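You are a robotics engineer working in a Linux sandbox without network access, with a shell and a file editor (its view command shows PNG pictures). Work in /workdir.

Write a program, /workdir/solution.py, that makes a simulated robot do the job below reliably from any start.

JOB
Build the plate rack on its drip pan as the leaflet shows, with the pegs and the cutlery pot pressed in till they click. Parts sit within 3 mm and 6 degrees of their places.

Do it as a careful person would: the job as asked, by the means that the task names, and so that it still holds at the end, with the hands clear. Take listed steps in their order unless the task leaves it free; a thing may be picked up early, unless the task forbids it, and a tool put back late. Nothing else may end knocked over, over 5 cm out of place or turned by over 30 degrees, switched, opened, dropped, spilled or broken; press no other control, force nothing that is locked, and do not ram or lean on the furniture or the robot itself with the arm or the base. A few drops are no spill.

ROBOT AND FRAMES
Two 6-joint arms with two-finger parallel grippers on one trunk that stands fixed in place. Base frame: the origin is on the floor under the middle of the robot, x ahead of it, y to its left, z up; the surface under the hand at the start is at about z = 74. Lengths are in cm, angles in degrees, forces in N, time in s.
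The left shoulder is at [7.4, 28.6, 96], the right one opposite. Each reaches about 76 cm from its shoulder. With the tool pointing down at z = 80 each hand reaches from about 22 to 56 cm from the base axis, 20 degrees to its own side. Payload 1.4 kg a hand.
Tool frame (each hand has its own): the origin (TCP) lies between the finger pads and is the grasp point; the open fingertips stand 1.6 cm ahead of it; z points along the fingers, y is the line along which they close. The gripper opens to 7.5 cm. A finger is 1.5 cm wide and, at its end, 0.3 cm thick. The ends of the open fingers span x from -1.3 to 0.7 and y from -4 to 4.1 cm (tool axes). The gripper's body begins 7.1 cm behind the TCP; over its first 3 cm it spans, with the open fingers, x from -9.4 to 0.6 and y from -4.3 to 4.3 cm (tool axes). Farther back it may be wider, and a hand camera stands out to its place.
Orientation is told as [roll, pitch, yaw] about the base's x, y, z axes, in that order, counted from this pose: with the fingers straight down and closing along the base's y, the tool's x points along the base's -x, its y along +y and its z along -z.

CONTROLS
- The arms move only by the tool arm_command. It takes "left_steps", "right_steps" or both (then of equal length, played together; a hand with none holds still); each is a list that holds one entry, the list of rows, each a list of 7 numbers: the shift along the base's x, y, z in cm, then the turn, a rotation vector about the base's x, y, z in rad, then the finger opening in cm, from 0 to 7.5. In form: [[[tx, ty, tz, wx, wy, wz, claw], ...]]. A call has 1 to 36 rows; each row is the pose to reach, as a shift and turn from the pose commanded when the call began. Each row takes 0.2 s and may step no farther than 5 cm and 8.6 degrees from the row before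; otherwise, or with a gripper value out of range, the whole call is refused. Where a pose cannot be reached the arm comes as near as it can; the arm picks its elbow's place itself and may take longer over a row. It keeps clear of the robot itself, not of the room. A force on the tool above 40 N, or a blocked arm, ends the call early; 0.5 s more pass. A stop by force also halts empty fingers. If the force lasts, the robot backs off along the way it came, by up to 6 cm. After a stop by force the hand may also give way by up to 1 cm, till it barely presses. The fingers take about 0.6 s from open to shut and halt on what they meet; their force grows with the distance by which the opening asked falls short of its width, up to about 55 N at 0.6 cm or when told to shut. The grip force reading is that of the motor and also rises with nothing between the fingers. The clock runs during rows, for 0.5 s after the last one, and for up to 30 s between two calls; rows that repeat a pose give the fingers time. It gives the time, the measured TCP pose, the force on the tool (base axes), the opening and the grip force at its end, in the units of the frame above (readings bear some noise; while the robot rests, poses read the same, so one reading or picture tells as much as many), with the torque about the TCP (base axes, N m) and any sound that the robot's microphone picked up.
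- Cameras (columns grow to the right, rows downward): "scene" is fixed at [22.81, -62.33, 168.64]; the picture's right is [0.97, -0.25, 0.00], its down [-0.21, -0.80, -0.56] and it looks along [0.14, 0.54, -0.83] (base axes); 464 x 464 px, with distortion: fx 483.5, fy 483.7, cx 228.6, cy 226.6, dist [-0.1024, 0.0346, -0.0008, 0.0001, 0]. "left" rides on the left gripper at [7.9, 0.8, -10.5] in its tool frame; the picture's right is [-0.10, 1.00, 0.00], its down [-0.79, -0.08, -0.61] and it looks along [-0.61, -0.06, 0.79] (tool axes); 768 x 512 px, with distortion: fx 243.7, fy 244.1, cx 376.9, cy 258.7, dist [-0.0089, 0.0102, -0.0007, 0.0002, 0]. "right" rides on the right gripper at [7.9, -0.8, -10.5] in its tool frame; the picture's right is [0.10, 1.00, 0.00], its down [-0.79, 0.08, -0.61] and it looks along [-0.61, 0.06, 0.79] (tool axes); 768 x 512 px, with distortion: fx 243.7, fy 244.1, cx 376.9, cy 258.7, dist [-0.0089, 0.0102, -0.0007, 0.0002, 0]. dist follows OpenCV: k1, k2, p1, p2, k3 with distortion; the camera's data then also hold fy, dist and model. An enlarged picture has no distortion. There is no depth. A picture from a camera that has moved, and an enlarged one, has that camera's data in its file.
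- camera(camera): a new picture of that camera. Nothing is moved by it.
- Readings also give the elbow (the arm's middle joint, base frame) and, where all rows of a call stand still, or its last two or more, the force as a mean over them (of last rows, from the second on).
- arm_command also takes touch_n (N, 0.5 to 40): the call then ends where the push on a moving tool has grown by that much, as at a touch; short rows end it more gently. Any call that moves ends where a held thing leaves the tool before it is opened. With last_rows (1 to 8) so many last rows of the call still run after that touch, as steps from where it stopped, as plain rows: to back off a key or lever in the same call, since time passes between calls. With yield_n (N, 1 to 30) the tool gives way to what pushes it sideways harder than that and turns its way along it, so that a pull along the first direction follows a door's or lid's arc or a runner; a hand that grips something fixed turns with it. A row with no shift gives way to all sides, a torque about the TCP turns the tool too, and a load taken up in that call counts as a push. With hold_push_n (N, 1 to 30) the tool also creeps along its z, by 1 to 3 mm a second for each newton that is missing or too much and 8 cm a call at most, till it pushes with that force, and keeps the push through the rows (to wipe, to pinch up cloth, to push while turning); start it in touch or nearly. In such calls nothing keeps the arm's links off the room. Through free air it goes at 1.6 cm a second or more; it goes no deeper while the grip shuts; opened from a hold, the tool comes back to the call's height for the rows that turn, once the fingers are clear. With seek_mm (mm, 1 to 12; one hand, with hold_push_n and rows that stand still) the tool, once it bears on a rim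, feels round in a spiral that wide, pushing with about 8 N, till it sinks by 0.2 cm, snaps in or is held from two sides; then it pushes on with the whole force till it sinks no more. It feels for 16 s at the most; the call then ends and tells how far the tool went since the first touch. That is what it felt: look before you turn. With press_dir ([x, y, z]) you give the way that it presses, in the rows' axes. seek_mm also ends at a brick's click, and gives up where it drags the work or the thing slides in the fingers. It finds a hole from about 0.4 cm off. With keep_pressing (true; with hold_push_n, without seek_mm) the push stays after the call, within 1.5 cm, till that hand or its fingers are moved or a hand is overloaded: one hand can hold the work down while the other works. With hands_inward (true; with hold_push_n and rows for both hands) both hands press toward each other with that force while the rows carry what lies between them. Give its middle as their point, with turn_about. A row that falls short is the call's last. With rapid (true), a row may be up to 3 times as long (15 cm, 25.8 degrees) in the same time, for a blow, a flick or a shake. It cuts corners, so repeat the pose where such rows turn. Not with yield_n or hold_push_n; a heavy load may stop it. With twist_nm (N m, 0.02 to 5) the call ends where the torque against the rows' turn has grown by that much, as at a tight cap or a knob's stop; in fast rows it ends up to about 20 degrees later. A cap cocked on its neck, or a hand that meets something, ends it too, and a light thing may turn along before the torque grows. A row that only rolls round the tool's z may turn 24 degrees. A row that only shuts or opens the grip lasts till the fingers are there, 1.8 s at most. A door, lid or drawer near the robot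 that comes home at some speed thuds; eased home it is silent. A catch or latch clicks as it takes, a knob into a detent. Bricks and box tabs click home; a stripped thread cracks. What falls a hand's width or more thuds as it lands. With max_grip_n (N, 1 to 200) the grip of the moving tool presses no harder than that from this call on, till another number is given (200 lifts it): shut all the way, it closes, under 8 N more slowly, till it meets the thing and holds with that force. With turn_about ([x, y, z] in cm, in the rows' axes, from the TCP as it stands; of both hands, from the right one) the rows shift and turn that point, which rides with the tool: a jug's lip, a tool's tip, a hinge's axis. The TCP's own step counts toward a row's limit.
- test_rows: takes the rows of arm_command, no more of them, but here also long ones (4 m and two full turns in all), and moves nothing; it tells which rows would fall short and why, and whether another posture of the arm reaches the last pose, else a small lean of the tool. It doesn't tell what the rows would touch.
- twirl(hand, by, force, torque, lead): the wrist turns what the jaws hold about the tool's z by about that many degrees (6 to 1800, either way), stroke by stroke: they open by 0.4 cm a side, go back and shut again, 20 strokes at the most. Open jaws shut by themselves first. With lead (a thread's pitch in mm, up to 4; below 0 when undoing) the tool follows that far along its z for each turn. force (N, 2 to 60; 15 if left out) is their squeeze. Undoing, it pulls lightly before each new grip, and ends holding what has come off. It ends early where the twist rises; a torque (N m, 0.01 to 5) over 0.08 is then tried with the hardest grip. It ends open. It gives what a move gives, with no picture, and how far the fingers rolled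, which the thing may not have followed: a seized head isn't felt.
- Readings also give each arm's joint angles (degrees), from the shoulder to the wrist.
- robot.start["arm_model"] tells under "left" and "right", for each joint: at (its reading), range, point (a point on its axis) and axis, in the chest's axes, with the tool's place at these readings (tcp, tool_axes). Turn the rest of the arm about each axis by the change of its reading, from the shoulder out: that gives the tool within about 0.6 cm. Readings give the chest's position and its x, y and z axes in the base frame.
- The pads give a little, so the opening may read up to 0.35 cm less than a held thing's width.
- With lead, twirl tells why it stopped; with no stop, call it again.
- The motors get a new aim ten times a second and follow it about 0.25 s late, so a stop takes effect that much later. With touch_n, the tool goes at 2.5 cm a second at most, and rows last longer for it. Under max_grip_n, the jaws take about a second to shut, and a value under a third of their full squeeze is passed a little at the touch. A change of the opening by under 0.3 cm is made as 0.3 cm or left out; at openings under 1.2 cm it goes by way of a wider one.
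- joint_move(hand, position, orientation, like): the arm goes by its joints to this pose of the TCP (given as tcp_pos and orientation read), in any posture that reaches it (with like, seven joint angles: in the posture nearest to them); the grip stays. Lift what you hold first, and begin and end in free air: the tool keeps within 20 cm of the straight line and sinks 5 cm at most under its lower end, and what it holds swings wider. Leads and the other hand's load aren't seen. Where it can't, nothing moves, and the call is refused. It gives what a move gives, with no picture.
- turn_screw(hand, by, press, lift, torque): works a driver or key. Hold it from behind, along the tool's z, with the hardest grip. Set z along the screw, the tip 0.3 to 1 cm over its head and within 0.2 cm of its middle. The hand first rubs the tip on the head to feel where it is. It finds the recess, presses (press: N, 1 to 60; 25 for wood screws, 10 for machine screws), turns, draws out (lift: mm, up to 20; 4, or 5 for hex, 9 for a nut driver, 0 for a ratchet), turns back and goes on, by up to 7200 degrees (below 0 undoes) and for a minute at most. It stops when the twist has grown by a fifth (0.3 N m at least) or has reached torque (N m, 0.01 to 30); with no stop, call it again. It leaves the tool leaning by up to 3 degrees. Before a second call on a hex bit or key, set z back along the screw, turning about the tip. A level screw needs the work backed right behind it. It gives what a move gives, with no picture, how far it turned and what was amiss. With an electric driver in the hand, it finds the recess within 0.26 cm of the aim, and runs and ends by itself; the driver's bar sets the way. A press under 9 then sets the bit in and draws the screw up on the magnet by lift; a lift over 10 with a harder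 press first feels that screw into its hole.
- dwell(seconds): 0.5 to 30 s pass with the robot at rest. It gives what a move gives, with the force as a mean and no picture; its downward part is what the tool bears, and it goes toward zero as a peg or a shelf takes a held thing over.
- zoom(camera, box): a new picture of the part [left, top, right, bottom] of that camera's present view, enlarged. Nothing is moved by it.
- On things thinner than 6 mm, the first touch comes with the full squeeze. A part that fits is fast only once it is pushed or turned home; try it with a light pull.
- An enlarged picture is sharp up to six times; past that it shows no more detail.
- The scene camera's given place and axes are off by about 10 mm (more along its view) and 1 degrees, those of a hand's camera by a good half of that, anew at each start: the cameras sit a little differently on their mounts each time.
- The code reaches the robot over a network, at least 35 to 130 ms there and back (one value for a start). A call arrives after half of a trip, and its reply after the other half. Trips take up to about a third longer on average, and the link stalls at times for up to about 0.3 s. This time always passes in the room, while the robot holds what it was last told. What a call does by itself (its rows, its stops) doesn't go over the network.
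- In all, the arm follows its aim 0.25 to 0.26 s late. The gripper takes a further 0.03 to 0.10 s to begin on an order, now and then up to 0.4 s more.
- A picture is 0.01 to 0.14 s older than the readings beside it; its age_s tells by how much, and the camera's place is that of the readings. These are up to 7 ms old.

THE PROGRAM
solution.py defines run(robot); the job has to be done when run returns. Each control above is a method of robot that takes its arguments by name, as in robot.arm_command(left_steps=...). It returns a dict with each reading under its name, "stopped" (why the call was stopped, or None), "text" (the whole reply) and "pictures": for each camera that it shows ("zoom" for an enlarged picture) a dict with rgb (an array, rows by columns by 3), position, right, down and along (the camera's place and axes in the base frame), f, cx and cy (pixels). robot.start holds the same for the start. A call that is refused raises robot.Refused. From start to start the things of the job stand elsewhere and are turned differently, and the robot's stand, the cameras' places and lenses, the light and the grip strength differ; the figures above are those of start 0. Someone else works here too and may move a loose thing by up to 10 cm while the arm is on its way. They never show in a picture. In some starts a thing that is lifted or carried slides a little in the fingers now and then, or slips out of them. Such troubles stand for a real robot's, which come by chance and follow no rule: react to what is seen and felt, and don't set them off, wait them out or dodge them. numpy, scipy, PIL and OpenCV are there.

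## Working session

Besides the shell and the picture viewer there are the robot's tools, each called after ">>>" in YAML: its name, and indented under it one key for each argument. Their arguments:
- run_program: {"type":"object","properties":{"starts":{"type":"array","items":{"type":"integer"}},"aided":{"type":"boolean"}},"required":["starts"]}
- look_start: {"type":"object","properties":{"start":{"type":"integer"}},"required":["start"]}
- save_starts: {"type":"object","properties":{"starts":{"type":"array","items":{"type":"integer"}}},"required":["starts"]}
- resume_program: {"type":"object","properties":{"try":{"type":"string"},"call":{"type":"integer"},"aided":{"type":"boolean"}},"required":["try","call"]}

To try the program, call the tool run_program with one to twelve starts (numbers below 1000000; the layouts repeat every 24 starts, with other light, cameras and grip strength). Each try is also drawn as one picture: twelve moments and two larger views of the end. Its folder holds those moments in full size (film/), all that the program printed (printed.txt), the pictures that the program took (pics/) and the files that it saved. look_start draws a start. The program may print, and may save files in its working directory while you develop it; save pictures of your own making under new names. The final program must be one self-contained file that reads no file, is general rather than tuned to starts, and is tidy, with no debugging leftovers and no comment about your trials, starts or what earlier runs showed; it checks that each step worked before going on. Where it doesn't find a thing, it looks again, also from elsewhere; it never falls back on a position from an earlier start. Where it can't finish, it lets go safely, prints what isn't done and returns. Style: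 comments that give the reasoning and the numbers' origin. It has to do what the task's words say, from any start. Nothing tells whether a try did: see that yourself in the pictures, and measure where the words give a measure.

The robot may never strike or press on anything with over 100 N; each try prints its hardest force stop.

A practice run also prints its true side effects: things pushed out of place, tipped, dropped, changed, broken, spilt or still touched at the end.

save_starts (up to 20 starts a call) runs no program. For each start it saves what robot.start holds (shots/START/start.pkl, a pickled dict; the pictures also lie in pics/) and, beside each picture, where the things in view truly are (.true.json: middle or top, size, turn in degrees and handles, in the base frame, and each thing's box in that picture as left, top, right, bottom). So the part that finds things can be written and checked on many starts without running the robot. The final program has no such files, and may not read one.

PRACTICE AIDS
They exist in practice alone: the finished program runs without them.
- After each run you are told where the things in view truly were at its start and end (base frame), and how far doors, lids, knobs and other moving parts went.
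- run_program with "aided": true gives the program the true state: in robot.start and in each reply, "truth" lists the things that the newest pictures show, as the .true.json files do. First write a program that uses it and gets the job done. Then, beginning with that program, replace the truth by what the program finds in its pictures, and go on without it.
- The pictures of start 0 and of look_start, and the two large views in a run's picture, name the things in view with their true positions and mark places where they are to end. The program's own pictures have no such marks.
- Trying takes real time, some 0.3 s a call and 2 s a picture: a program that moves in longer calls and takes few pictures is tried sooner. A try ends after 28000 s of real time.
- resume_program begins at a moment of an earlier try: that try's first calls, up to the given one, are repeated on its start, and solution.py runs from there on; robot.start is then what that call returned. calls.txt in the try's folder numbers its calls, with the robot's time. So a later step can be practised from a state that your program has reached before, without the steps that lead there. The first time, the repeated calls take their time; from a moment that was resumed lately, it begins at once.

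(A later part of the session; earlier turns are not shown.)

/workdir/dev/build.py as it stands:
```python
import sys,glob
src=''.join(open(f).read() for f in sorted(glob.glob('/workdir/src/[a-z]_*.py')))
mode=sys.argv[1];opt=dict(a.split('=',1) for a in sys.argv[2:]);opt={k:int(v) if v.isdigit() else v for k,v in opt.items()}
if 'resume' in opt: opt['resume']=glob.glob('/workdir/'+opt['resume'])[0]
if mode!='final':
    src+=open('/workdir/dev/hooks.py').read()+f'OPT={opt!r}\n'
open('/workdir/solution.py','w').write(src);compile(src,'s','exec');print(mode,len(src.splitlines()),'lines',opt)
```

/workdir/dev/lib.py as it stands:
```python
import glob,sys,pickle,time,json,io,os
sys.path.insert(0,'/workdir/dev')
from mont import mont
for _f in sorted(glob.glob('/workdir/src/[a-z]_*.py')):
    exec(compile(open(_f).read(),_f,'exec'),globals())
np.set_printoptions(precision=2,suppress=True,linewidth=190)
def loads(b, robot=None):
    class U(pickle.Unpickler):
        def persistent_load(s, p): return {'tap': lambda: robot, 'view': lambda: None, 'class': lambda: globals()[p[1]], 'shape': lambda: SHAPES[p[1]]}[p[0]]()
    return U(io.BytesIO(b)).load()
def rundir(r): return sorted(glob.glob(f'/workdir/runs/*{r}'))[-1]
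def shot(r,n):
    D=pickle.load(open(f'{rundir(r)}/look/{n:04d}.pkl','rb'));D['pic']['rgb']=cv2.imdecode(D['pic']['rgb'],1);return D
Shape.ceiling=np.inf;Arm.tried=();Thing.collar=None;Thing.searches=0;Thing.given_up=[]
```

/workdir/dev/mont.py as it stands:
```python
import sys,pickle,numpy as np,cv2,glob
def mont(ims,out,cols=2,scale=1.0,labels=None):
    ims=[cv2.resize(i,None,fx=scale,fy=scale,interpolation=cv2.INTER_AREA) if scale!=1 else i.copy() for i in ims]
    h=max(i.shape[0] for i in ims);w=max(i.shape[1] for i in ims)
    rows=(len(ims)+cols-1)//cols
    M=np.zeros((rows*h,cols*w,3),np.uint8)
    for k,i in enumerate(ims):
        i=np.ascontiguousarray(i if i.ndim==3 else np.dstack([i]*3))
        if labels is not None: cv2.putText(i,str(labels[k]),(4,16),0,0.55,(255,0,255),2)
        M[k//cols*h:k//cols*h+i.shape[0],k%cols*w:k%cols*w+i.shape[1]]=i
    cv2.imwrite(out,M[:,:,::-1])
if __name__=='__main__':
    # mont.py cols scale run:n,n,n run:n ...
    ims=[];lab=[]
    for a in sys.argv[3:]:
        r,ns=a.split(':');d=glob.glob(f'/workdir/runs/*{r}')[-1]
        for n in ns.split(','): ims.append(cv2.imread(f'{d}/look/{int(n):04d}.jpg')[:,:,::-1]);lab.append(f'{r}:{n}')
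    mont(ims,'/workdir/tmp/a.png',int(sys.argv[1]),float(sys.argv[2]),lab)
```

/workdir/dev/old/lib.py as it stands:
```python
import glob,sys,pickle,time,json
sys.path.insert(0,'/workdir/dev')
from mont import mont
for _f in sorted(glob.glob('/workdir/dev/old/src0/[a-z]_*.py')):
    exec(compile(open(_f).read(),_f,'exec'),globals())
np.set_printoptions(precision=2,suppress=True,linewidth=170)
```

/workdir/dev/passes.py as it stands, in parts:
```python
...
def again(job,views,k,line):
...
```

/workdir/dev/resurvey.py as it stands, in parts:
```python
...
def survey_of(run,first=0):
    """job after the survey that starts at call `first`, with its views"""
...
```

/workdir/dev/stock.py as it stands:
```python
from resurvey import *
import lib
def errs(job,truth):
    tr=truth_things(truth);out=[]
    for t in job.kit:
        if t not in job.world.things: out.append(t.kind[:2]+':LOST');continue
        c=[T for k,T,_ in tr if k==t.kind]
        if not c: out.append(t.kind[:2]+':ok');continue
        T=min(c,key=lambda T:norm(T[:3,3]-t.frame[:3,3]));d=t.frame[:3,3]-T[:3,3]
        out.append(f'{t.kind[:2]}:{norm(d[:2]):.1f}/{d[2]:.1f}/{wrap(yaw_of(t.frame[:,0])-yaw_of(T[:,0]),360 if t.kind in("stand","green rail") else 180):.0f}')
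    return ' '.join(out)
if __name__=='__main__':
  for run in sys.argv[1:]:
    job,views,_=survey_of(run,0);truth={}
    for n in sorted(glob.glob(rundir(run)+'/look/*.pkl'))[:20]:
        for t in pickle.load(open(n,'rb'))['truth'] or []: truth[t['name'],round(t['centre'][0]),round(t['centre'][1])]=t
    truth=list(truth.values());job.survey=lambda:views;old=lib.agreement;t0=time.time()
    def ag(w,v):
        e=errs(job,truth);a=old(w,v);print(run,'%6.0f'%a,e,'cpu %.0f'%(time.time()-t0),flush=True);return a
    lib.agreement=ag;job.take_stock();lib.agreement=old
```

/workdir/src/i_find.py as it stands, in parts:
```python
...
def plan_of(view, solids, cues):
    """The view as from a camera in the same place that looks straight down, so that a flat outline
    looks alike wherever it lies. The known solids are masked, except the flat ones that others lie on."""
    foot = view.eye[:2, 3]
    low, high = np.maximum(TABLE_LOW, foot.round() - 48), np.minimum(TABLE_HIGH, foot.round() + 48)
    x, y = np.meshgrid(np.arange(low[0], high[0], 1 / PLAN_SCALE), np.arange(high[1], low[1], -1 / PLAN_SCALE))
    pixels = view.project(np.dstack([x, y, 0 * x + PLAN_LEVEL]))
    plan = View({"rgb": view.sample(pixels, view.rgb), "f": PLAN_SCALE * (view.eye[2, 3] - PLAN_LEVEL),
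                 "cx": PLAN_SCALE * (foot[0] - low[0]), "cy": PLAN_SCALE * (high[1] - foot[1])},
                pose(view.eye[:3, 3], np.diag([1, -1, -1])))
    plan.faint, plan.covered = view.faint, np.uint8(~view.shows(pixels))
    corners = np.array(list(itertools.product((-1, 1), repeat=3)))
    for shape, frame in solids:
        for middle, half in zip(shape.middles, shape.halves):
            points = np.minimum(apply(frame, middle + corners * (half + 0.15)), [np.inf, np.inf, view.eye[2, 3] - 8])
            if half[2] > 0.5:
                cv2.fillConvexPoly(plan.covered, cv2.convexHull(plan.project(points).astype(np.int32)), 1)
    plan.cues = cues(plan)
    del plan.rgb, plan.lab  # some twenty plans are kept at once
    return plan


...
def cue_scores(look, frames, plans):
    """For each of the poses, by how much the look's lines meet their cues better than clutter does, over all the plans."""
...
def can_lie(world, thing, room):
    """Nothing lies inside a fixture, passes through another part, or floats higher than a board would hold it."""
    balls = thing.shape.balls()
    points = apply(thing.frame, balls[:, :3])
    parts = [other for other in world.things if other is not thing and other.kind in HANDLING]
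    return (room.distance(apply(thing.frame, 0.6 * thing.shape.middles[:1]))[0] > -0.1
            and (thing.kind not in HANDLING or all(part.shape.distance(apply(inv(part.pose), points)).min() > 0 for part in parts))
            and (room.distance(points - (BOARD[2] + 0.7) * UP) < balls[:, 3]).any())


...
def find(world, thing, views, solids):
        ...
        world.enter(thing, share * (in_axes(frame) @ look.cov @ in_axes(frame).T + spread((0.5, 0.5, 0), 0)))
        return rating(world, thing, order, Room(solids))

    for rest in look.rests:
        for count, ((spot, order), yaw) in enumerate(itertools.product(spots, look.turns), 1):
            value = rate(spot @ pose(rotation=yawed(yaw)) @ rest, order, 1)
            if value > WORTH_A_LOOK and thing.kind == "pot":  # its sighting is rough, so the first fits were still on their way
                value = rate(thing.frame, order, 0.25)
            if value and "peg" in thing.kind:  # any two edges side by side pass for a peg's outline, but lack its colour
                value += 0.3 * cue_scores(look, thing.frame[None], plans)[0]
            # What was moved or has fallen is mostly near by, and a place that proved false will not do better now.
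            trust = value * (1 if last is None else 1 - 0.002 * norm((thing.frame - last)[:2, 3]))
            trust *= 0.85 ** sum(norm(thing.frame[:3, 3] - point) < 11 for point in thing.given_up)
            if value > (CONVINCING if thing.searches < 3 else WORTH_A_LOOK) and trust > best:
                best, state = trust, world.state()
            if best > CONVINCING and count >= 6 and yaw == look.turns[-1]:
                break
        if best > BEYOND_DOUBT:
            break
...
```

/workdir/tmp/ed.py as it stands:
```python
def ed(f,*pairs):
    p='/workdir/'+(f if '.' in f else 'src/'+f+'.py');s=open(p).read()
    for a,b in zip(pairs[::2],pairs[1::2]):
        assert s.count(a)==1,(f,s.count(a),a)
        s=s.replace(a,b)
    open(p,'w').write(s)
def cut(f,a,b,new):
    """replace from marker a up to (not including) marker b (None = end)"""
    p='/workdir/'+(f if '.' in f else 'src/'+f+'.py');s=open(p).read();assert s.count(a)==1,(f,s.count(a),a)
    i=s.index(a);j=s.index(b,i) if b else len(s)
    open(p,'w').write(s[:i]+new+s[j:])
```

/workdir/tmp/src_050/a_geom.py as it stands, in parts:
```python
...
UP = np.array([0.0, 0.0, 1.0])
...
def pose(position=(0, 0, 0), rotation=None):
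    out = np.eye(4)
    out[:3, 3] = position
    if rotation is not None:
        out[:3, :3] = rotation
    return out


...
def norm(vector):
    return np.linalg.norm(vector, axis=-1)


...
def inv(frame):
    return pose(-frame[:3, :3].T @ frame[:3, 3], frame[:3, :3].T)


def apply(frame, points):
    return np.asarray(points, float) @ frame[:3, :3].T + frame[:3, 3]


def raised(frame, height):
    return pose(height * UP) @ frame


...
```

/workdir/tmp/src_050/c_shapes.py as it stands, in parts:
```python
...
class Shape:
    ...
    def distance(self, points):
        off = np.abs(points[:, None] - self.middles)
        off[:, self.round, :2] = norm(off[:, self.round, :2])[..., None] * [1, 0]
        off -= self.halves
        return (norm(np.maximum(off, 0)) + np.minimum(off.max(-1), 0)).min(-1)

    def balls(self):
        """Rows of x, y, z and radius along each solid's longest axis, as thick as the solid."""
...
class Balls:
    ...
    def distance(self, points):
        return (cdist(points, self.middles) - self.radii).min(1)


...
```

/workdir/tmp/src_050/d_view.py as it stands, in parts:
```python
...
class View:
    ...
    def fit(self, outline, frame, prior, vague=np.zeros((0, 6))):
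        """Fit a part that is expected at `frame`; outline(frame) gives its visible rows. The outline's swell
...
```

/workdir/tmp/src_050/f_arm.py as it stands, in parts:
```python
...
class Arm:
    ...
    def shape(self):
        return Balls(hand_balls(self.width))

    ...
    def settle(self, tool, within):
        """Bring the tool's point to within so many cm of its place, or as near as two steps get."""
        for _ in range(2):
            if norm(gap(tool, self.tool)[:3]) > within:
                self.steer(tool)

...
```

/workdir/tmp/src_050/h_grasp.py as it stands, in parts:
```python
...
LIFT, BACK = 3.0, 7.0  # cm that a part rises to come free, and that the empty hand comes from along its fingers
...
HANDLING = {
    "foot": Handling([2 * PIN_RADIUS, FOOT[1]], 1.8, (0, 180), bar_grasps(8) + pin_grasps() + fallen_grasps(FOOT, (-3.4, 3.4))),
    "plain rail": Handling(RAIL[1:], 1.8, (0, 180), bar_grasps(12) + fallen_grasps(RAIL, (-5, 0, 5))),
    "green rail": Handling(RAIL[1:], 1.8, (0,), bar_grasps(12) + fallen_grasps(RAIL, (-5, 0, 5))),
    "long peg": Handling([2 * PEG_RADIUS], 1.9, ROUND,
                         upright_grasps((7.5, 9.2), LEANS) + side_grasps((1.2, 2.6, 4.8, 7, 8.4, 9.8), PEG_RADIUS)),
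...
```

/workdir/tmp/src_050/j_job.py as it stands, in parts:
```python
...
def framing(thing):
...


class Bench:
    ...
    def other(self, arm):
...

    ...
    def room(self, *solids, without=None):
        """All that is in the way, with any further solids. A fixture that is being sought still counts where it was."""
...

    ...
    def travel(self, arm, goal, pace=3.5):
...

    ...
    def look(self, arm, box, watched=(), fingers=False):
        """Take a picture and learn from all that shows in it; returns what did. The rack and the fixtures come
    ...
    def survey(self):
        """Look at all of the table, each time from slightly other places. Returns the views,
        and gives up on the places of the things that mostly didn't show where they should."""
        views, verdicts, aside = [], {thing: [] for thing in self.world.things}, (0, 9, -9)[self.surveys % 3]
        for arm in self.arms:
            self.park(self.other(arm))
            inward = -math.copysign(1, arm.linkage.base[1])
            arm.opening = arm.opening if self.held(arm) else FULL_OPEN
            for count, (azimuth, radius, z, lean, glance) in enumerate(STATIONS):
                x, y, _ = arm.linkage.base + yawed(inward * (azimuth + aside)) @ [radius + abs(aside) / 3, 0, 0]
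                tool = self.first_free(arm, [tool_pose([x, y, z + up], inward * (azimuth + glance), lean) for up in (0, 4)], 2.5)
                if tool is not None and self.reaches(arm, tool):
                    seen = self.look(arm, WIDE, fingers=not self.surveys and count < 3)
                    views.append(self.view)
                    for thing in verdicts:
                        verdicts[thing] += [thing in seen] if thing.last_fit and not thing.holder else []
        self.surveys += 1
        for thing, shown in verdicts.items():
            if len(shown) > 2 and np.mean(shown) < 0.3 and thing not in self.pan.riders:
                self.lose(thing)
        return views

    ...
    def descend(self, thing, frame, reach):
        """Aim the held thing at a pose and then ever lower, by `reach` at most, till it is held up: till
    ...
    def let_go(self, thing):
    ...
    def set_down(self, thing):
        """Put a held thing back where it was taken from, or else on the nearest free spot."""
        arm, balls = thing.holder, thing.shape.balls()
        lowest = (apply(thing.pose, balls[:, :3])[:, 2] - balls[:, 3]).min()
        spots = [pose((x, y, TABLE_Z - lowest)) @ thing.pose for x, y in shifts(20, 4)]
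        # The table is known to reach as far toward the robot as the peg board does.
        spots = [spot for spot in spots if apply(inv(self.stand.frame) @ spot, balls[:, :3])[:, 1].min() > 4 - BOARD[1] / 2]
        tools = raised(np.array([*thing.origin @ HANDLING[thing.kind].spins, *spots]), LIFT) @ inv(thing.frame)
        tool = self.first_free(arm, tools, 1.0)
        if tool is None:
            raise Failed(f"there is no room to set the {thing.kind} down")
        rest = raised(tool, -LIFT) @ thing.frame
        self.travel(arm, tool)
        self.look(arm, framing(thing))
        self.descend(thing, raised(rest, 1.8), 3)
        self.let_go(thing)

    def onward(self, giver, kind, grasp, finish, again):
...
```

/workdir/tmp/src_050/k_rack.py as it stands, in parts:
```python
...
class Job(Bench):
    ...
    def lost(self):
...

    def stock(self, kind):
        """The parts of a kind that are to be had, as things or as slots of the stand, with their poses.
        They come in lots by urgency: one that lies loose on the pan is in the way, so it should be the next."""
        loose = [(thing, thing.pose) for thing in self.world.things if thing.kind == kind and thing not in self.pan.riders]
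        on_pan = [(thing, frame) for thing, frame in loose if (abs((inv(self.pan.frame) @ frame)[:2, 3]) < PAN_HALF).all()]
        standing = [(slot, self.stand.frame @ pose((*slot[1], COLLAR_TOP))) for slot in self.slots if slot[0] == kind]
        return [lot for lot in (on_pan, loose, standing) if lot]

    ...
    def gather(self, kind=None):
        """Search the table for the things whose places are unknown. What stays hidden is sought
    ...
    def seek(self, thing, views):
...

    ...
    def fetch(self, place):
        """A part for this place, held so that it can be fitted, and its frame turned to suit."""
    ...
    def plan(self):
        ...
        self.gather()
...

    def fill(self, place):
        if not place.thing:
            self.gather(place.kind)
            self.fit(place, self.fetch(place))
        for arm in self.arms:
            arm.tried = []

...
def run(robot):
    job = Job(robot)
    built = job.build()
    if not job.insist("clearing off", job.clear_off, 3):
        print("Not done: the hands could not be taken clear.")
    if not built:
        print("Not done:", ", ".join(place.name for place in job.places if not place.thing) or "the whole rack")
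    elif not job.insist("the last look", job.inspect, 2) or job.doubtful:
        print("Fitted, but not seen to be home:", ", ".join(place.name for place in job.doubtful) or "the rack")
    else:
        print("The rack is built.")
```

View /workdir/tmp/a.png

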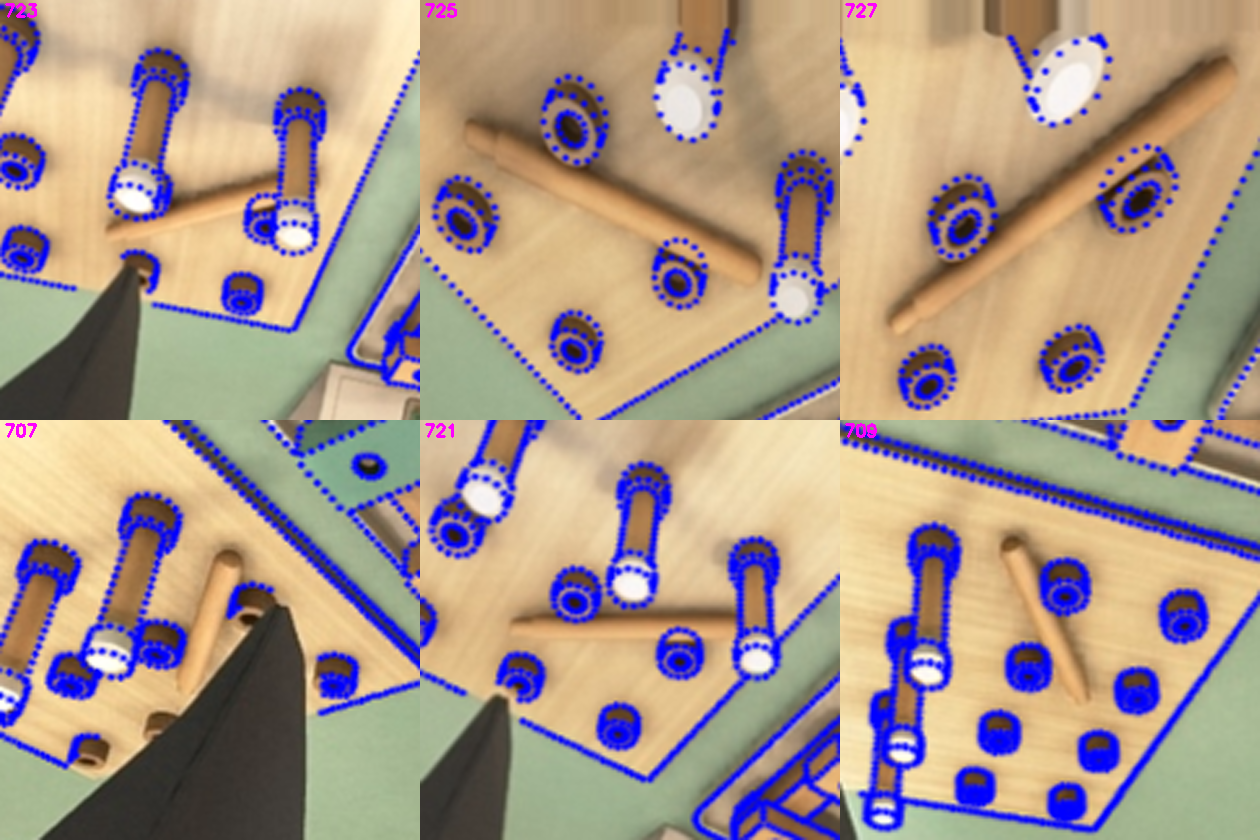

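```bash
cd /workdir/tmp; export OMP_NUM_THREADS=1 OPENBLAS_NUM_THREADS=1; cat > e52.py <<'E'
from ed import *
ed('i_find','''            if value and "peg" in thing.kind:  # any two edges side by side pass for a peg's outline, but lack its colour
                value += 0.3 * cue_scores(look, thing.frame[None], plans)[0]
''','''            if value and "peg" in thing.kind:  # any two edges pass for its outline, but only its own colour ends where it does
                colour = cue_scores(look, np.array([thing.frame @ pose(z * UP) for z in (0, -11, 11)]), plans)
                value += 0.3 * (colour[0] - colour[1:].max())
''')
E
python e52.py; cd ../dev; cat > third.py <<'E'
from stock import *
import lib
def go(run,first,kinds):
    job,views,truth=survey_of(run,first);old=lib.rating;oldc=lib.cue_scores;rows=[]
    tr=[t for t in truth or [] if 'peg' in t['name'] and t['tilt']>8]
    def rating(world,thing,vs,room):
        r=old(world,thing,vs,room);m=apply(thing.frame,4.5*UP)
        rows.append([r,0,np.zeros(3),min([norm(m-t['centre']) for t in tr]+[99]),m,thing.frame[:3,2].copy()])
        return r
    def cs(look,frames,plans):
        c=oldc(look,frames,plans)
        if len(frames)==3: rows[-1][1]=rows[-1][0]+.3*(c[0]-c[1:].max());rows[-1][2]=c
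        return c
    lib.rating=rating;lib.cue_scores=cs
    for t in job.lost():
        if t.kind not in kinds: continue
        t.searches=0;del rows[:];t0=time.time();job.seek(t,views);print(run,first,t.kind,t in job.world.things,apply(t.frame,4.5*UP) if t.frame is not None else None,'cpu %.0f'%(time.time()-t0))
        rows.sort(key=lambda r:-r[1])
        for r in [r for r in rows if r[3]<3][:2]+[r for r in rows if r[3]>=3][:2]: print('    %.2f %.2f %s off %.1f'%tuple(r[:4]),*r[4:])
    lib.rating=old;lib.cue_scores=oldc
if __name__=='__main__':
    for a in sys.argv[2:]:
        run,n=a.split(':');go(run,int(n),sys.argv[1].split(','))
E
(python third.py "long peg" 024_start72:441 024_start72:484 024_start76:435 024_start76:702 024_start76:735 024_start78:502 024_start78:547 024_start79:751 > ../tmp/o1.txt 2>&1 & python third.py "long peg" 024_start79:863 024_start79:945 024_start79:978 024_start79:1054 024_start80:288 024_start82:440 026_start110:473 026_start110:678 023_start33:201 > ../tmp/o2.txt 2>&1; wait); cat ../tmp/o1.txt ../tmp/o2.txt; grep -H "find short" ../runs/02*/log.txt | head
```

```text
024_start72 441 long peg True [ 42.57 -25.67  76.11] cpu 7
    0.44 0.54 [ 0.24 -0.08 -0.19] off 0.4 [ 42.57 -25.67  76.11] [-0.38  0.91  0.15]
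    0.42 0.53 [ 0.31 -0.08 -0.17] off 0.6 [ 42.69 -25.8   76.25] [-0.38  0.91  0.19]
    0.00 0.00 [0. 0. 0.] off 3.6 [ 44.01 -28.49  75.87] [ 0.39 -0.91 -0.12]
024_start72 484 long peg True [ 42.88 -25.76  76.24] cpu 5
    0.45 0.57 [ 0.3  -0.1  -0.17] off 0.5 [ 42.88 -25.76  76.24] [-0.3   0.94  0.16]
    0.34 0.44 [ 0.26 -0.07 -0.19] off 0.7 [ 42.42 -24.91  76.69] [-0.29  0.95  0.14]
024_start76 435 long peg True [49.47 -1.29 76.3 ] cpu 7
    0.50 0.58 [ 0.25 -0.14 -0.04] off 0.5 [49.47 -1.29 76.3 ] [0.04 0.98 0.21]
    0.45 0.53 [ 0.22 -0.16 -0.04] off 0.5 [49.33 -1.42 76.42] [0.02 0.97 0.24]
024_start76 702 long peg True [ 46.72 -10.8   75.38] cpu 9
    0.42 0.47 [ 0.04 -0.12 -0.14] off 0.6 [ 46.72 -10.8   75.38] [-0.66  0.75 -0.02]
    0.30 0.42 [ 0.29 -0.11 -0.12] off 0.4 [ 47.56 -11.25  75.53] [ 0.67 -0.74 -0.05]
    0.35 0.39 [ 0.17 -0.01  0.05] off 45.7 [48.52 34.67 74.58] [-1.    0.01  0.02]
    0.34 0.36 [ 0.13 -0.13  0.08] off 31.2 [42.21 19.75 75.12] [ 0.09 -1.   -0.  ]
024_start76 735 long peg True [ 47.56 -11.65  75.34] cpu 7
    0.33 0.42 [ 0.16 -0.13 -0.15] off 0.7 [ 47.56 -11.65  75.34] [ 0.64 -0.77 -0.05]
    0.32 0.41 [ 0.18 -0.12 -0.15] off 0.7 [ 47.65 -11.59  75.44] [ 0.63 -0.77 -0.06]
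    0.35 0.40 [0.21 0.01 0.06] off 45.7 [47.55 34.67 74.37] [1.   0.02 0.03]
    0.35 0.40 [0.23 0.02 0.07] off 45.7 [48.59 34.68 74.45] [-1.   -0.01  0.  ]
024_start78 502 long peg True [ 57.42 -13.75  75.89] cpu 6
    0.37 0.48 [ 0.29 -0.1  -0.11] off 0.6 [ 57.66 -13.36  75.72] [ 0.37 -0.92 -0.11]
    0.40 0.48 [ 0.21 -0.17 -0.05] off 0.7 [ 57.42 -13.75  75.89] [-0.34  0.93  0.13]
    0.27 0.29 [-0.08 -0.15 -0.13] off 27.7 [46.02 11.2  75.05] [-0.13 -0.99 -0.  ]
    0.00 0.00 [0. 0. 0.] off 27.1 [45.95 10.57 76.45] [0.16 0.99 0.  ]
024_start78 547 long peg True [ 57.86 -13.42  75.84] cpu 7
    0.41 0.51 [ 0.27 -0.09 -0.1 ] off 0.7 [ 57.86 -13.42  75.84] [ 0.38 -0.92 -0.1 ]
    0.39 0.40 [-0.1  -0.15 -0.14] off 1.3 [ 58.29 -13.48  74.57] [-0.27  0.96 -0.05]
    0.41 0.40 [-0.21 -0.17 -0.21] off 27.7 [47.5  11.8  75.93] [-0.12 -0.99 -0.02]
    0.38 0.36 [-0.21 -0.21 -0.16] off 26.8 [47.76 11.   75.37] [ 0.2   0.98 -0.08]
024_start79 751 long peg True [ 55.24 -27.85  75.41] cpu 6
    0.44 0.52 [ 0.22 -0.06 -0.15] off 0.8 [ 55.46 -27.89  75.35] [-0.97 -0.24  0.04]
    0.38 0.45 [ 0.15 -0.14 -0.08] off 0.6 [ 55.24 -27.85  75.41] [ 0.96  0.27 -0.09]
024_start79 863 long peg True [ 55.03 -27.96  75.31] cpu 8
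    0.43 0.49 [ 0.07 -0.15 -0.1 ] off 0.4 [ 55.03 -27.96  75.31] [ 0.96  0.27 -0.06]
    0.39 0.48 [ 0.18 -0.14 -0.15] off 1.0 [ 55.48 -28.2   74.92] [ 0.97  0.19 -0.13]
024_start79 945 long peg True [ 55.08 -27.36  74.86] cpu 8
    0.41 0.52 [ 0.25 -0.11 -0.11] off 0.9 [ 55.08 -27.36  74.86] [ 0.96  0.22 -0.16]
    0.42 0.51 [ 0.22 -0.1  -0.11] off 1.3 [ 54.93 -27.62  74.3 ] [ 0.95  0.16 -0.28]
    0.34 0.39 [ 0.13 -0.06 -0.04] off 53.3 [60.89 25.72 74.35] [-1.    0.01  0.01]
    0.34 0.39 [ 0.13 -0.06 -0.05] off 53.3 [60.93 25.71 74.33] [-1.    0.01  0.01]
024_start79 978 long peg True [60.75 25.74 74.38] cpu 8
    0.43 0.50 [ 0.13 -0.13 -0.11] off 0.5 [ 54.92 -27.05  75.37] [ 0.95  0.28 -0.12]
    0.38 0.43 [ 0.08 -0.08 -0.17] off 0.6 [ 55.   -27.12  75.27] [-0.97 -0.25 -0.03]
    0.43 0.43 [ 0.05 -0.07  0.04] off 4.7 [ 58.97 -25.99  76.07] [-0.97 -0.26  0.  ]
    0.37 0.41 [ 0.09 -0.05 -0.05] off 53.3 [60.75 25.74 74.38] [-1.    0.01  0.  ]
024_start79 1054 long peg True [60.93 25.73 74.41] cpu 6
    0.43 0.51 [ 0.14 -0.11 -0.11] off 1.1 [ 54.81 -27.29  74.41] [ 0.94  0.23 -0.26]
    0.40 0.48 [ 0.17 -0.09 -0.17] off 0.8 [ 54.56 -27.44  74.77] [-0.98 -0.21  0.05]
    0.36 0.41 [ 0.12 -0.06 -0.05] off 53.3 [60.93 25.73 74.41] [-1.    0.01  0.01]
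    0.36 0.41 [ 0.12 -0.07 -0.05] off 53.3 [60.96 25.73 74.39] [-1.    0.01  0.01]
024_start80 288 long peg True [ 57.28 -35.38  75.05] cpu 6
    0.44 0.52 [ 0.26 -0.11 -0.  ] off 1.8 [ 57.28 -35.38  75.05] [-0.06 -0.98 -0.16]
    0.45 0.47 [-0.01 -0.07 -0.1 ] off 0.3 [ 56.46 -36.81  75.03] [ 0.2   0.97 -0.1 ]
024_start82 440 long peg True [ 47.23 -20.58  78.04] cpu 7
    0.49 0.60 [ 0.22 -0.15 -0.18] off 0.8 [ 47.23 -20.58  78.04] [-0.08  0.85  0.52]
    0.45 0.58 [ 0.31 -0.14 -0.16] off 1.1 [ 47.02 -20.71  78.24] [-0.08  0.85  0.52]
026_start110 473 long peg True [ 56.53 -23.21  74.8 ] cpu 6
    0.47 0.54 [ 0.23 -0.15  0.  ] off 99.0 [ 55.35 -24.24  75.81] [ 0.64  0.77 -0.1 ]
    0.45 0.48 [ 0.08  0.   -0.13] off 99.0 [ 56.53 -23.21  74.8 ] [-0.64 -0.76  0.1 ]
026_start110 678 long peg True [26.95 37.53 75.97] cpu 7
    0.41 0.43 [ 0.12 -0.09  0.06] off 99.0 [26.95 37.53 75.97] [ 1.   -0.07 -0.04]
    0.30 0.37 [ 0.16 -0.08 -0.1 ] off 99.0 [28.43 34.22 76.6 ] [-0.98 -0.02 -0.21]
023_start33 201 long peg True [ 52.97 -23.61  77.57] cpu 8
    0.45 0.53 [ 0.24  0.   -0.12] off 0.9 [ 52.97 -23.61  77.57] [ 0.82  0.34 -0.46]
    0.45 0.52 [ 0.22 -0.01 -0.14] off 0.7 [ 52.67 -23.7   77.69] [ 0.82  0.34 -0.46]
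../runs/021_start30/log.txt:  find short peg True [56.3 50.7 74.5]z[-0.59  0.8  -0.08] yaw -51 cpu 6
../runs/021_start34/log.txt:  find short peg True [67.7  2.2 75. ]z[-0.54 -0.84  0.09] yaw -121 cpu 6
../runs/024_start73/log.txt:  find short peg True [ 39.4 -10.8  75.4]z[0.08 1.   0.  ] yaw 47 cpu 7
```

```bash
cd /workdir/tmp; export OMP_NUM_THREADS=1 OPENBLAS_NUM_THREADS=1; cat > e53.py <<'E'
from ed import *
ed('j_job','''            if len(shown) > 2 and np.mean(shown) < 0.3 and thing not in self.pan.riders:
''','''            if len(shown) > 2 and np.mean(shown) < 0.3 and thing in self.world.things:
''','''        arm, balls = thing.holder, thing.shape.balls()
        lowest =''','''        arm, balls = thing.holder, thing.shape.balls()
        if thing.collar is not None and thing.origin[2, 2] > 0.9:
            thing.origin = self.stand.frame @ thing.collar
        lowest =''','''        rest = raised(tool, -LIFT) @ thing.frame
        self.travel(arm, tool)
        self.look(arm, framing(thing))
        self.descend(thing, raised(rest, 1.8), 3)
        self.let_go(thing)
''','''        # Looks shift all that is known together, so the spot is kept in the frame of the stand.
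        over = inv(self.stand.frame) @ raised(tool, 1.8 - LIFT) @ thing.frame
        self.travel(arm, tool)
        for _ in range(2):
            self.look(arm, framing(thing))
            arm.settle(self.stand.frame @ over @ inv(thing.frame), 0.08)
        self.descend(thing, self.stand.frame @ over, 3)
        self.let_go(thing)
''')
ed('k_rack','''    def stock(self, kind):
''','''    def unfilled(self):
        return [place for place in self.places if not place.thing]

    def lose(self, thing):
        """A part that has gone from the rack has to be fitted anew. One that bears others is only hidden by them."""
        for place in [place for place in self.places if place.thing is thing]:
            if any(other.thing for other in self.places if place in other.bases):
                return
            self.pan.riders.remove(thing)
            place.thing = None
        super().lose(thing)

    def stock(self, kind):
''','''    def fill(self, place):
        if not place.thing:
            self.gather(place.kind)
            self.fit(place, self.fetch(place))
''','''    def fill(self, last):
        """Fill the places up to this one; a search may show that an earlier one is empty again."""
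        while not last.thing:
            self.gather(self.unfilled()[0].kind)
            place = self.unfilled()[0]
            self.fit(place, self.fetch(place))
''','''", ".join(place.name for place in job.places if not place.thing) or''','''", ".join(place.name for place in job.unfilled()) or''')
E
python e53.py; grep -n "def on_side" -A6 ../src/*.py; grep -n "TENON *[,=]" ../src/c_shapes.py | head; cat ../src/g_plan.py
```

```text
../src/c_shapes.py:140:def on_side(size, side):
../src/c_shapes.py-141-    """The pose of a bar that has rolled onto one side, in the frame of one that lies flat there."""
../src/c_shapes.py-142-    return pose(size[1] / 2 * UP, turn([side * math.pi / 2, 0, 0])) @ pose(-size[2] / 2 * UP)
../src/c_shapes.py-143-
../src/c_shapes.py-144-
../src/c_shapes.py-145-def pan_shape():
../src/c_shapes.py-146-    angle = np.linspace(0, math.tau, 32, endpoint=False) + math.pi / 32
17:PEG_RADIUS, CAP_RADIUS, CAP_HEIGHT, TENON_RADIUS, TENON = 0.65, 0.83, 1.1, 0.4, 1.2
165:    rods = [(0, 0, -TENON, 0, TENON_RADIUS), (0, 0, 0, height - cap, PEG_RADIUS)]
175:    return Shape(rods=[(0, 0, -TENON, 0, STUB_RADIUS), (0, 0, 0, bevel, POT_RADIUS - POT_WALL),


# ---------------------------------------------------------------------------------------------
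# Keeping clear
# ---------------------------------------------------------------------------------------------

FAR = 4.0         # cm of clearance beyond which more makes no difference
LINK = 4.0        # radius of the wrist's motors and the forearm
CRUISE = 8.0      # cm over the table: above anything that may lie there unnoticed


def link_points(linkage, tools):
    """For each tool pose, points in the wrist's motors and the forearm."""
    _, joint, axis = linkage.chain(linkage.joints(tools))
    return np.stack([joint[:, 4] + 7 * axis[:, 4], joint[:, 3], 0.8 * joint[:, 3] + 0.2 * joint[:, 2]], 1)


def arm_solid(arm, tool, opening):
    """An arm as something for the other one to keep clear of, with the pose of that solid."""
    links = apply(inv(tool), link_points(arm.linkage, tool[None])[0])
    return Balls(np.r_[hand_balls(opening), np.c_[links, [LINK] * len(links)]]), tool


def riding(tools, balls):
    """The middles of balls that ride with the tool, for each tool pose."""
    return balls[:, :3] @ np.swapaxes(tools[..., :3, :3], -1, -2) + tools[..., None, :3, 3]


def nearness(solid, tools, balls):
    """For each tool pose: how near the balls that ride with the tool come to the solid."""
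    def least(some):
        return (solid.distance(riding(some, balls).reshape(-1, 3)).reshape(len(some), -1) - balls[:, 3]).min(1)
    return piecewise(least, tools)


class Room:
    """A snapshot of what there is to run into: the table, and solids with their poses."""

    def __init__(self, solids):
        self.solids = [(solid, inv(frame)) for solid, frame in solids]

    def distance(self, points):
        flat = points.reshape(-1, 3)
        out = flat[:, 2] - TABLE_Z
        for solid, back in self.solids:
            local = apply(back, flat)
            near = np.flatnonzero(((local > solid.low - FAR - LINK) & (local < solid.high + FAR + LINK)).all(1))
            out[near] = np.minimum(out[near], solid.distance(local[near]))
        return out.reshape(points.shape[:-1])

    def clearance(self, arm, tools, balls):
        """For each tool pose: how near the balls or the arm's links come to anything."""
        links = self.distance(link_points(arm.linkage, tools)).min(1) - LINK
        return np.minimum(np.minimum(FAR, links), nearness(self, tools, balls))

    def route(self, arm, goal, balls):
        """Legs of joint readings from where the arm is to the goal: the shortest way, over a few
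        poses above and inward of both ends, that gains clearance and height as it leaves the ends."""
        def heights(tools):
            return (riding(tools, balls)[..., 2] - balls[:, 3]).min(1) - TABLE_Z

        ends = np.array([arm.tool, goal])
        vias = [ends]
        for end in [*ends, nudged(arm.tool, gap(goal, arm.tool) / 2)]:
            inward = unit((arm.linkage.base - end[:3, 3]) * [1, 1, 0])
            vias.append([pose(up * UP + back * inward) @ end for up in (2, 4, 8, 13, 19) for back in (0, 3, 7, 14)])
        vias.append([tool_pose(arm.linkage.base + yawed(way) @ [32, 0, 6], way, 25) for way in (-50, -25, 0, 25, 50)])
        tools = np.concatenate(vias)
        q, free = arm.joints_for(tools), self.clearance(arm, tools, balls)
        usable = (arm.linkage.slack(q) > 2) & (free > min(2.0, free[:2].min()) - 0.15)
        usable[:2] = True
        q, tools = q[usable], tools[usable]
        cost = cdist(tools[:, :3, 3], tools[:, :3, 3]) + 12 * cdist(q, q) + 6
        checked = {}
        while True:
            lengths, before = dijkstra(cost, indices=0, return_predecessors=True)
            hops, node = [], 1
            while node:
                hops, node = [(before[node], node)] + hops, before[node]
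            for a, b in hops:
                if (a, b) not in checked:
                    leg = np.linspace(q[a], q[b], int(cost[a, b] / 1.5))
                    along = arm.tools_at(leg)
                    away, clear = cdist(along[:, :3, 3], ends[:, :3, 3]), self.clearance(arm, along, balls)
                    lack = max((np.minimum(2.0, (free[:2] + 0.25 * away).min(1)) - clear).max(),
                               0.2 * (np.minimum(CRUISE, (heights(ends) + 0.5 * away).min(1)) - heights(along)).max())
                    checked[a, b] = leg, clear.min() > min(0.5, free[:2].min() - 0.3)
                    # A way that lacks some of the margin is a last resort, and one that touches is none.
                    if lack > 0.15 or not checked[a, b][1]:
                        cost[a, b] += 300 * lack + (0 if checked[a, b][1] else 1e5)
                        break
            else:
                if not all(checked[hop][1] for hop in hops):
                    raise Unreachable(f"the {arm.side} arm finds no free way")
                return [checked[hop][0] for hop in hops]
```

```bash
cd /workdir; awk 'length>130' src/*.py; python -m pyflakes <(cat src/[a-z]_*.py) 2>&1 | head; python dev/build.py dev drop=20 drops=3 minutes=115 troubles=25; cp -r src tmp/src_027
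```

```text
            and (thing.kind not in HANDLING or all(part.shape.distance(apply(inv(part.pose), points)).min() > 0 for part in parts))
python3.13: No module named pyflakes
dev 2516 lines {'drop': 20, 'drops': 3, 'minutes': 115, 'troubles': 25}
```

```bash
cd /workdir/tmp; cat > e54.py <<'E'
from ed import *
ed('i_find','''    parts = [other for other in world.things if other is not thing and other.kind in HANDLING]
    return (room.distance(apply(thing.frame, 0.6 * thing.shape.middles[:1]))[0] > -0.1
            and (thing.kind not in HANDLING or all(part.shape.distance(apply(inv(part.pose), points)).min() > 0 for part in parts))
''','''    parts = [other for other in world.things if other is not thing and other.kind in HANDLING and thing.kind in HANDLING]
    return (room.distance(apply(thing.frame, 0.6 * thing.shape.middles[:1]))[0] > -0.1
            and all(part.shape.distance(apply(inv(part.pose), points)).min() > 0 for part in parts)
''')
E
python e54.py; cd ..; awk 'length>130' src/*.py; python dev/build.py dev drop=20 drops=3 minutes=115 troubles=25; rm -r tmp/src_027; cp -r src tmp/src_027; cd dev; export OMP_NUM_THREADS=1 OPENBLAS_NUM_THREADS=1; (python stock.py 026_start103 026_start108 > ../tmp/o1.txt 2>&1 & python stock.py 025_start14 025_start21 > ../tmp/o2.txt 2>&1; wait); cat ../tmp/o1.txt ../tmp/o2.txt; cat ../tmp/mem.py
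```

```text
dev 2516 lines {'drop': 20, 'drops': 3, 'minutes': 115, 'troubles': 25}
026_start103  25939 pa:ok st:ok gr:ok pl:ok pl:ok fo:ok fo:ok po:ok cpu 109
026_start103  26007 pa:ok st:ok gr:ok pl:ok pl:ok fo:ok fo:ok po:ok cpu 186
026_start108  26068 pa:ok st:ok gr:ok pl:ok pl:ok fo:ok fo:ok po:ok cpu 82
026_start108  25863 pa:ok st:ok gr:ok pl:ok pl:ok fo:ok fo:ok po:ok cpu 175
025_start14  25203 pa:ok st:ok gr:ok pl:ok pl:ok fo:ok fo:ok po:ok cpu 105
025_start14  26800 pa:ok st:ok gr:ok pl:ok pl:ok fo:ok fo:ok po:ok cpu 194
025_start21  25628 pa:ok st:ok gr:ok pl:ok pl:ok fo:ok fo:ok po:ok cpu 73
025_start21  25626 pa:ok st:ok gr:ok pl:ok pl:ok fo:ok fo:ok po:ok cpu 164
import sys;sys.path.insert(0,'/workdir/dev')
from stock import *
import resource,tracemalloc
rss=lambda:resource.getrusage(resource.RUSAGE_SELF).ru_maxrss//1024
print('base',rss())
job=loads(open(rundir('024_start77')+'/snap/0228_fetch.pkl','rb').read())
place=[p for p in job.places if not p.thing][0]
tracemalloc.start()
def peak(name):
    old=getattr(lib,name)
    def new(*a,**k):
        tracemalloc.reset_peak();t=time.time();r=old(*a,**k);P[name]=max(P.get(name,(0,0)),(tracemalloc.get_traced_memory()[1]>>20,round(time.time()-t,1)));return r
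    setattr(lib,name,new)
P={}
for n in 'stances','takeovers': peak(n)
a,t,g=job.choose(place);print(P,rss())
lib.takeovers(a,job.other(a),'long peg',g);print(P,rss())
lib.takeovers(a,job.other(a),'pot',HANDLING['pot'].grasps[-3]);print(P,rss())
job,views,_=survey_of('024_start77',0);print('views',tracemalloc.get_traced_memory()[0]>>20,views[0].rgb.shape)
for n in 'find','review': peak(n)
job.survey=lambda:views;job.take_stock();print(P,tracemalloc.get_traced_memory()[0]>>20,rss())
```

```bash
cd /workdir; export OMP_NUM_THREADS=1 OPENBLAS_NUM_THREADS=1; timeout 550 python tmp/mem.py
```

```text
base 89
{'stances': (23, 1.1)} 115
{'stances': (23, 1.1), 'takeovers': (16, 0.8)} 115
{'stances': (23, 1.1), 'takeovers': (16, 0.8)} 115
views 76 (512, 768, 3)
{'stances': (23, 1.1), 'takeovers': (16, 0.8), 'find': (167, 53.9), 'review': (122, 8.2)} 99 314
```

```bash
cd /workdir/tmp; cat > e55.py <<'E'
from ed import *
ed('i_find','''    del plan.rgb, plan.lab  # some twenty plans are kept at once
''','''    plan.rgb = plan.lab = plan.edges = None  # some twenty plans are kept at once
''')
E
python e55.py; cd ..; export OMP_NUM_THREADS=1 OPENBLAS_NUM_THREADS=1; cat > tmp/mem2.py <<'E'
import sys;sys.path.insert(0,'/workdir/dev')
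from stock import *
import resource
rss=lambda:resource.getrusage(resource.RUSAGE_SELF).ru_maxrss//1024
job,views,_=survey_of('024_start77',0);print(rss())
for t in job.kit[:3]: job.seek(t,views);print(t.kind,rss())
E
python tmp/mem2.py; python dev/build.py dev drop=20 drops=3 minutes=115 troubles=25; rm -r tmp/src_027; cp -r src tmp/src_027; free -m
```

```text
182
pan 245
stand 270
green rail 273
dev 2516 lines {'drop': 20, 'drops': 3, 'minutes': 115, 'troubles': 25}
               total        used        free      shared  buff/cache   available
Mem:            3984         420        2523          13        1330        3564
Swap:              0           0           0
```

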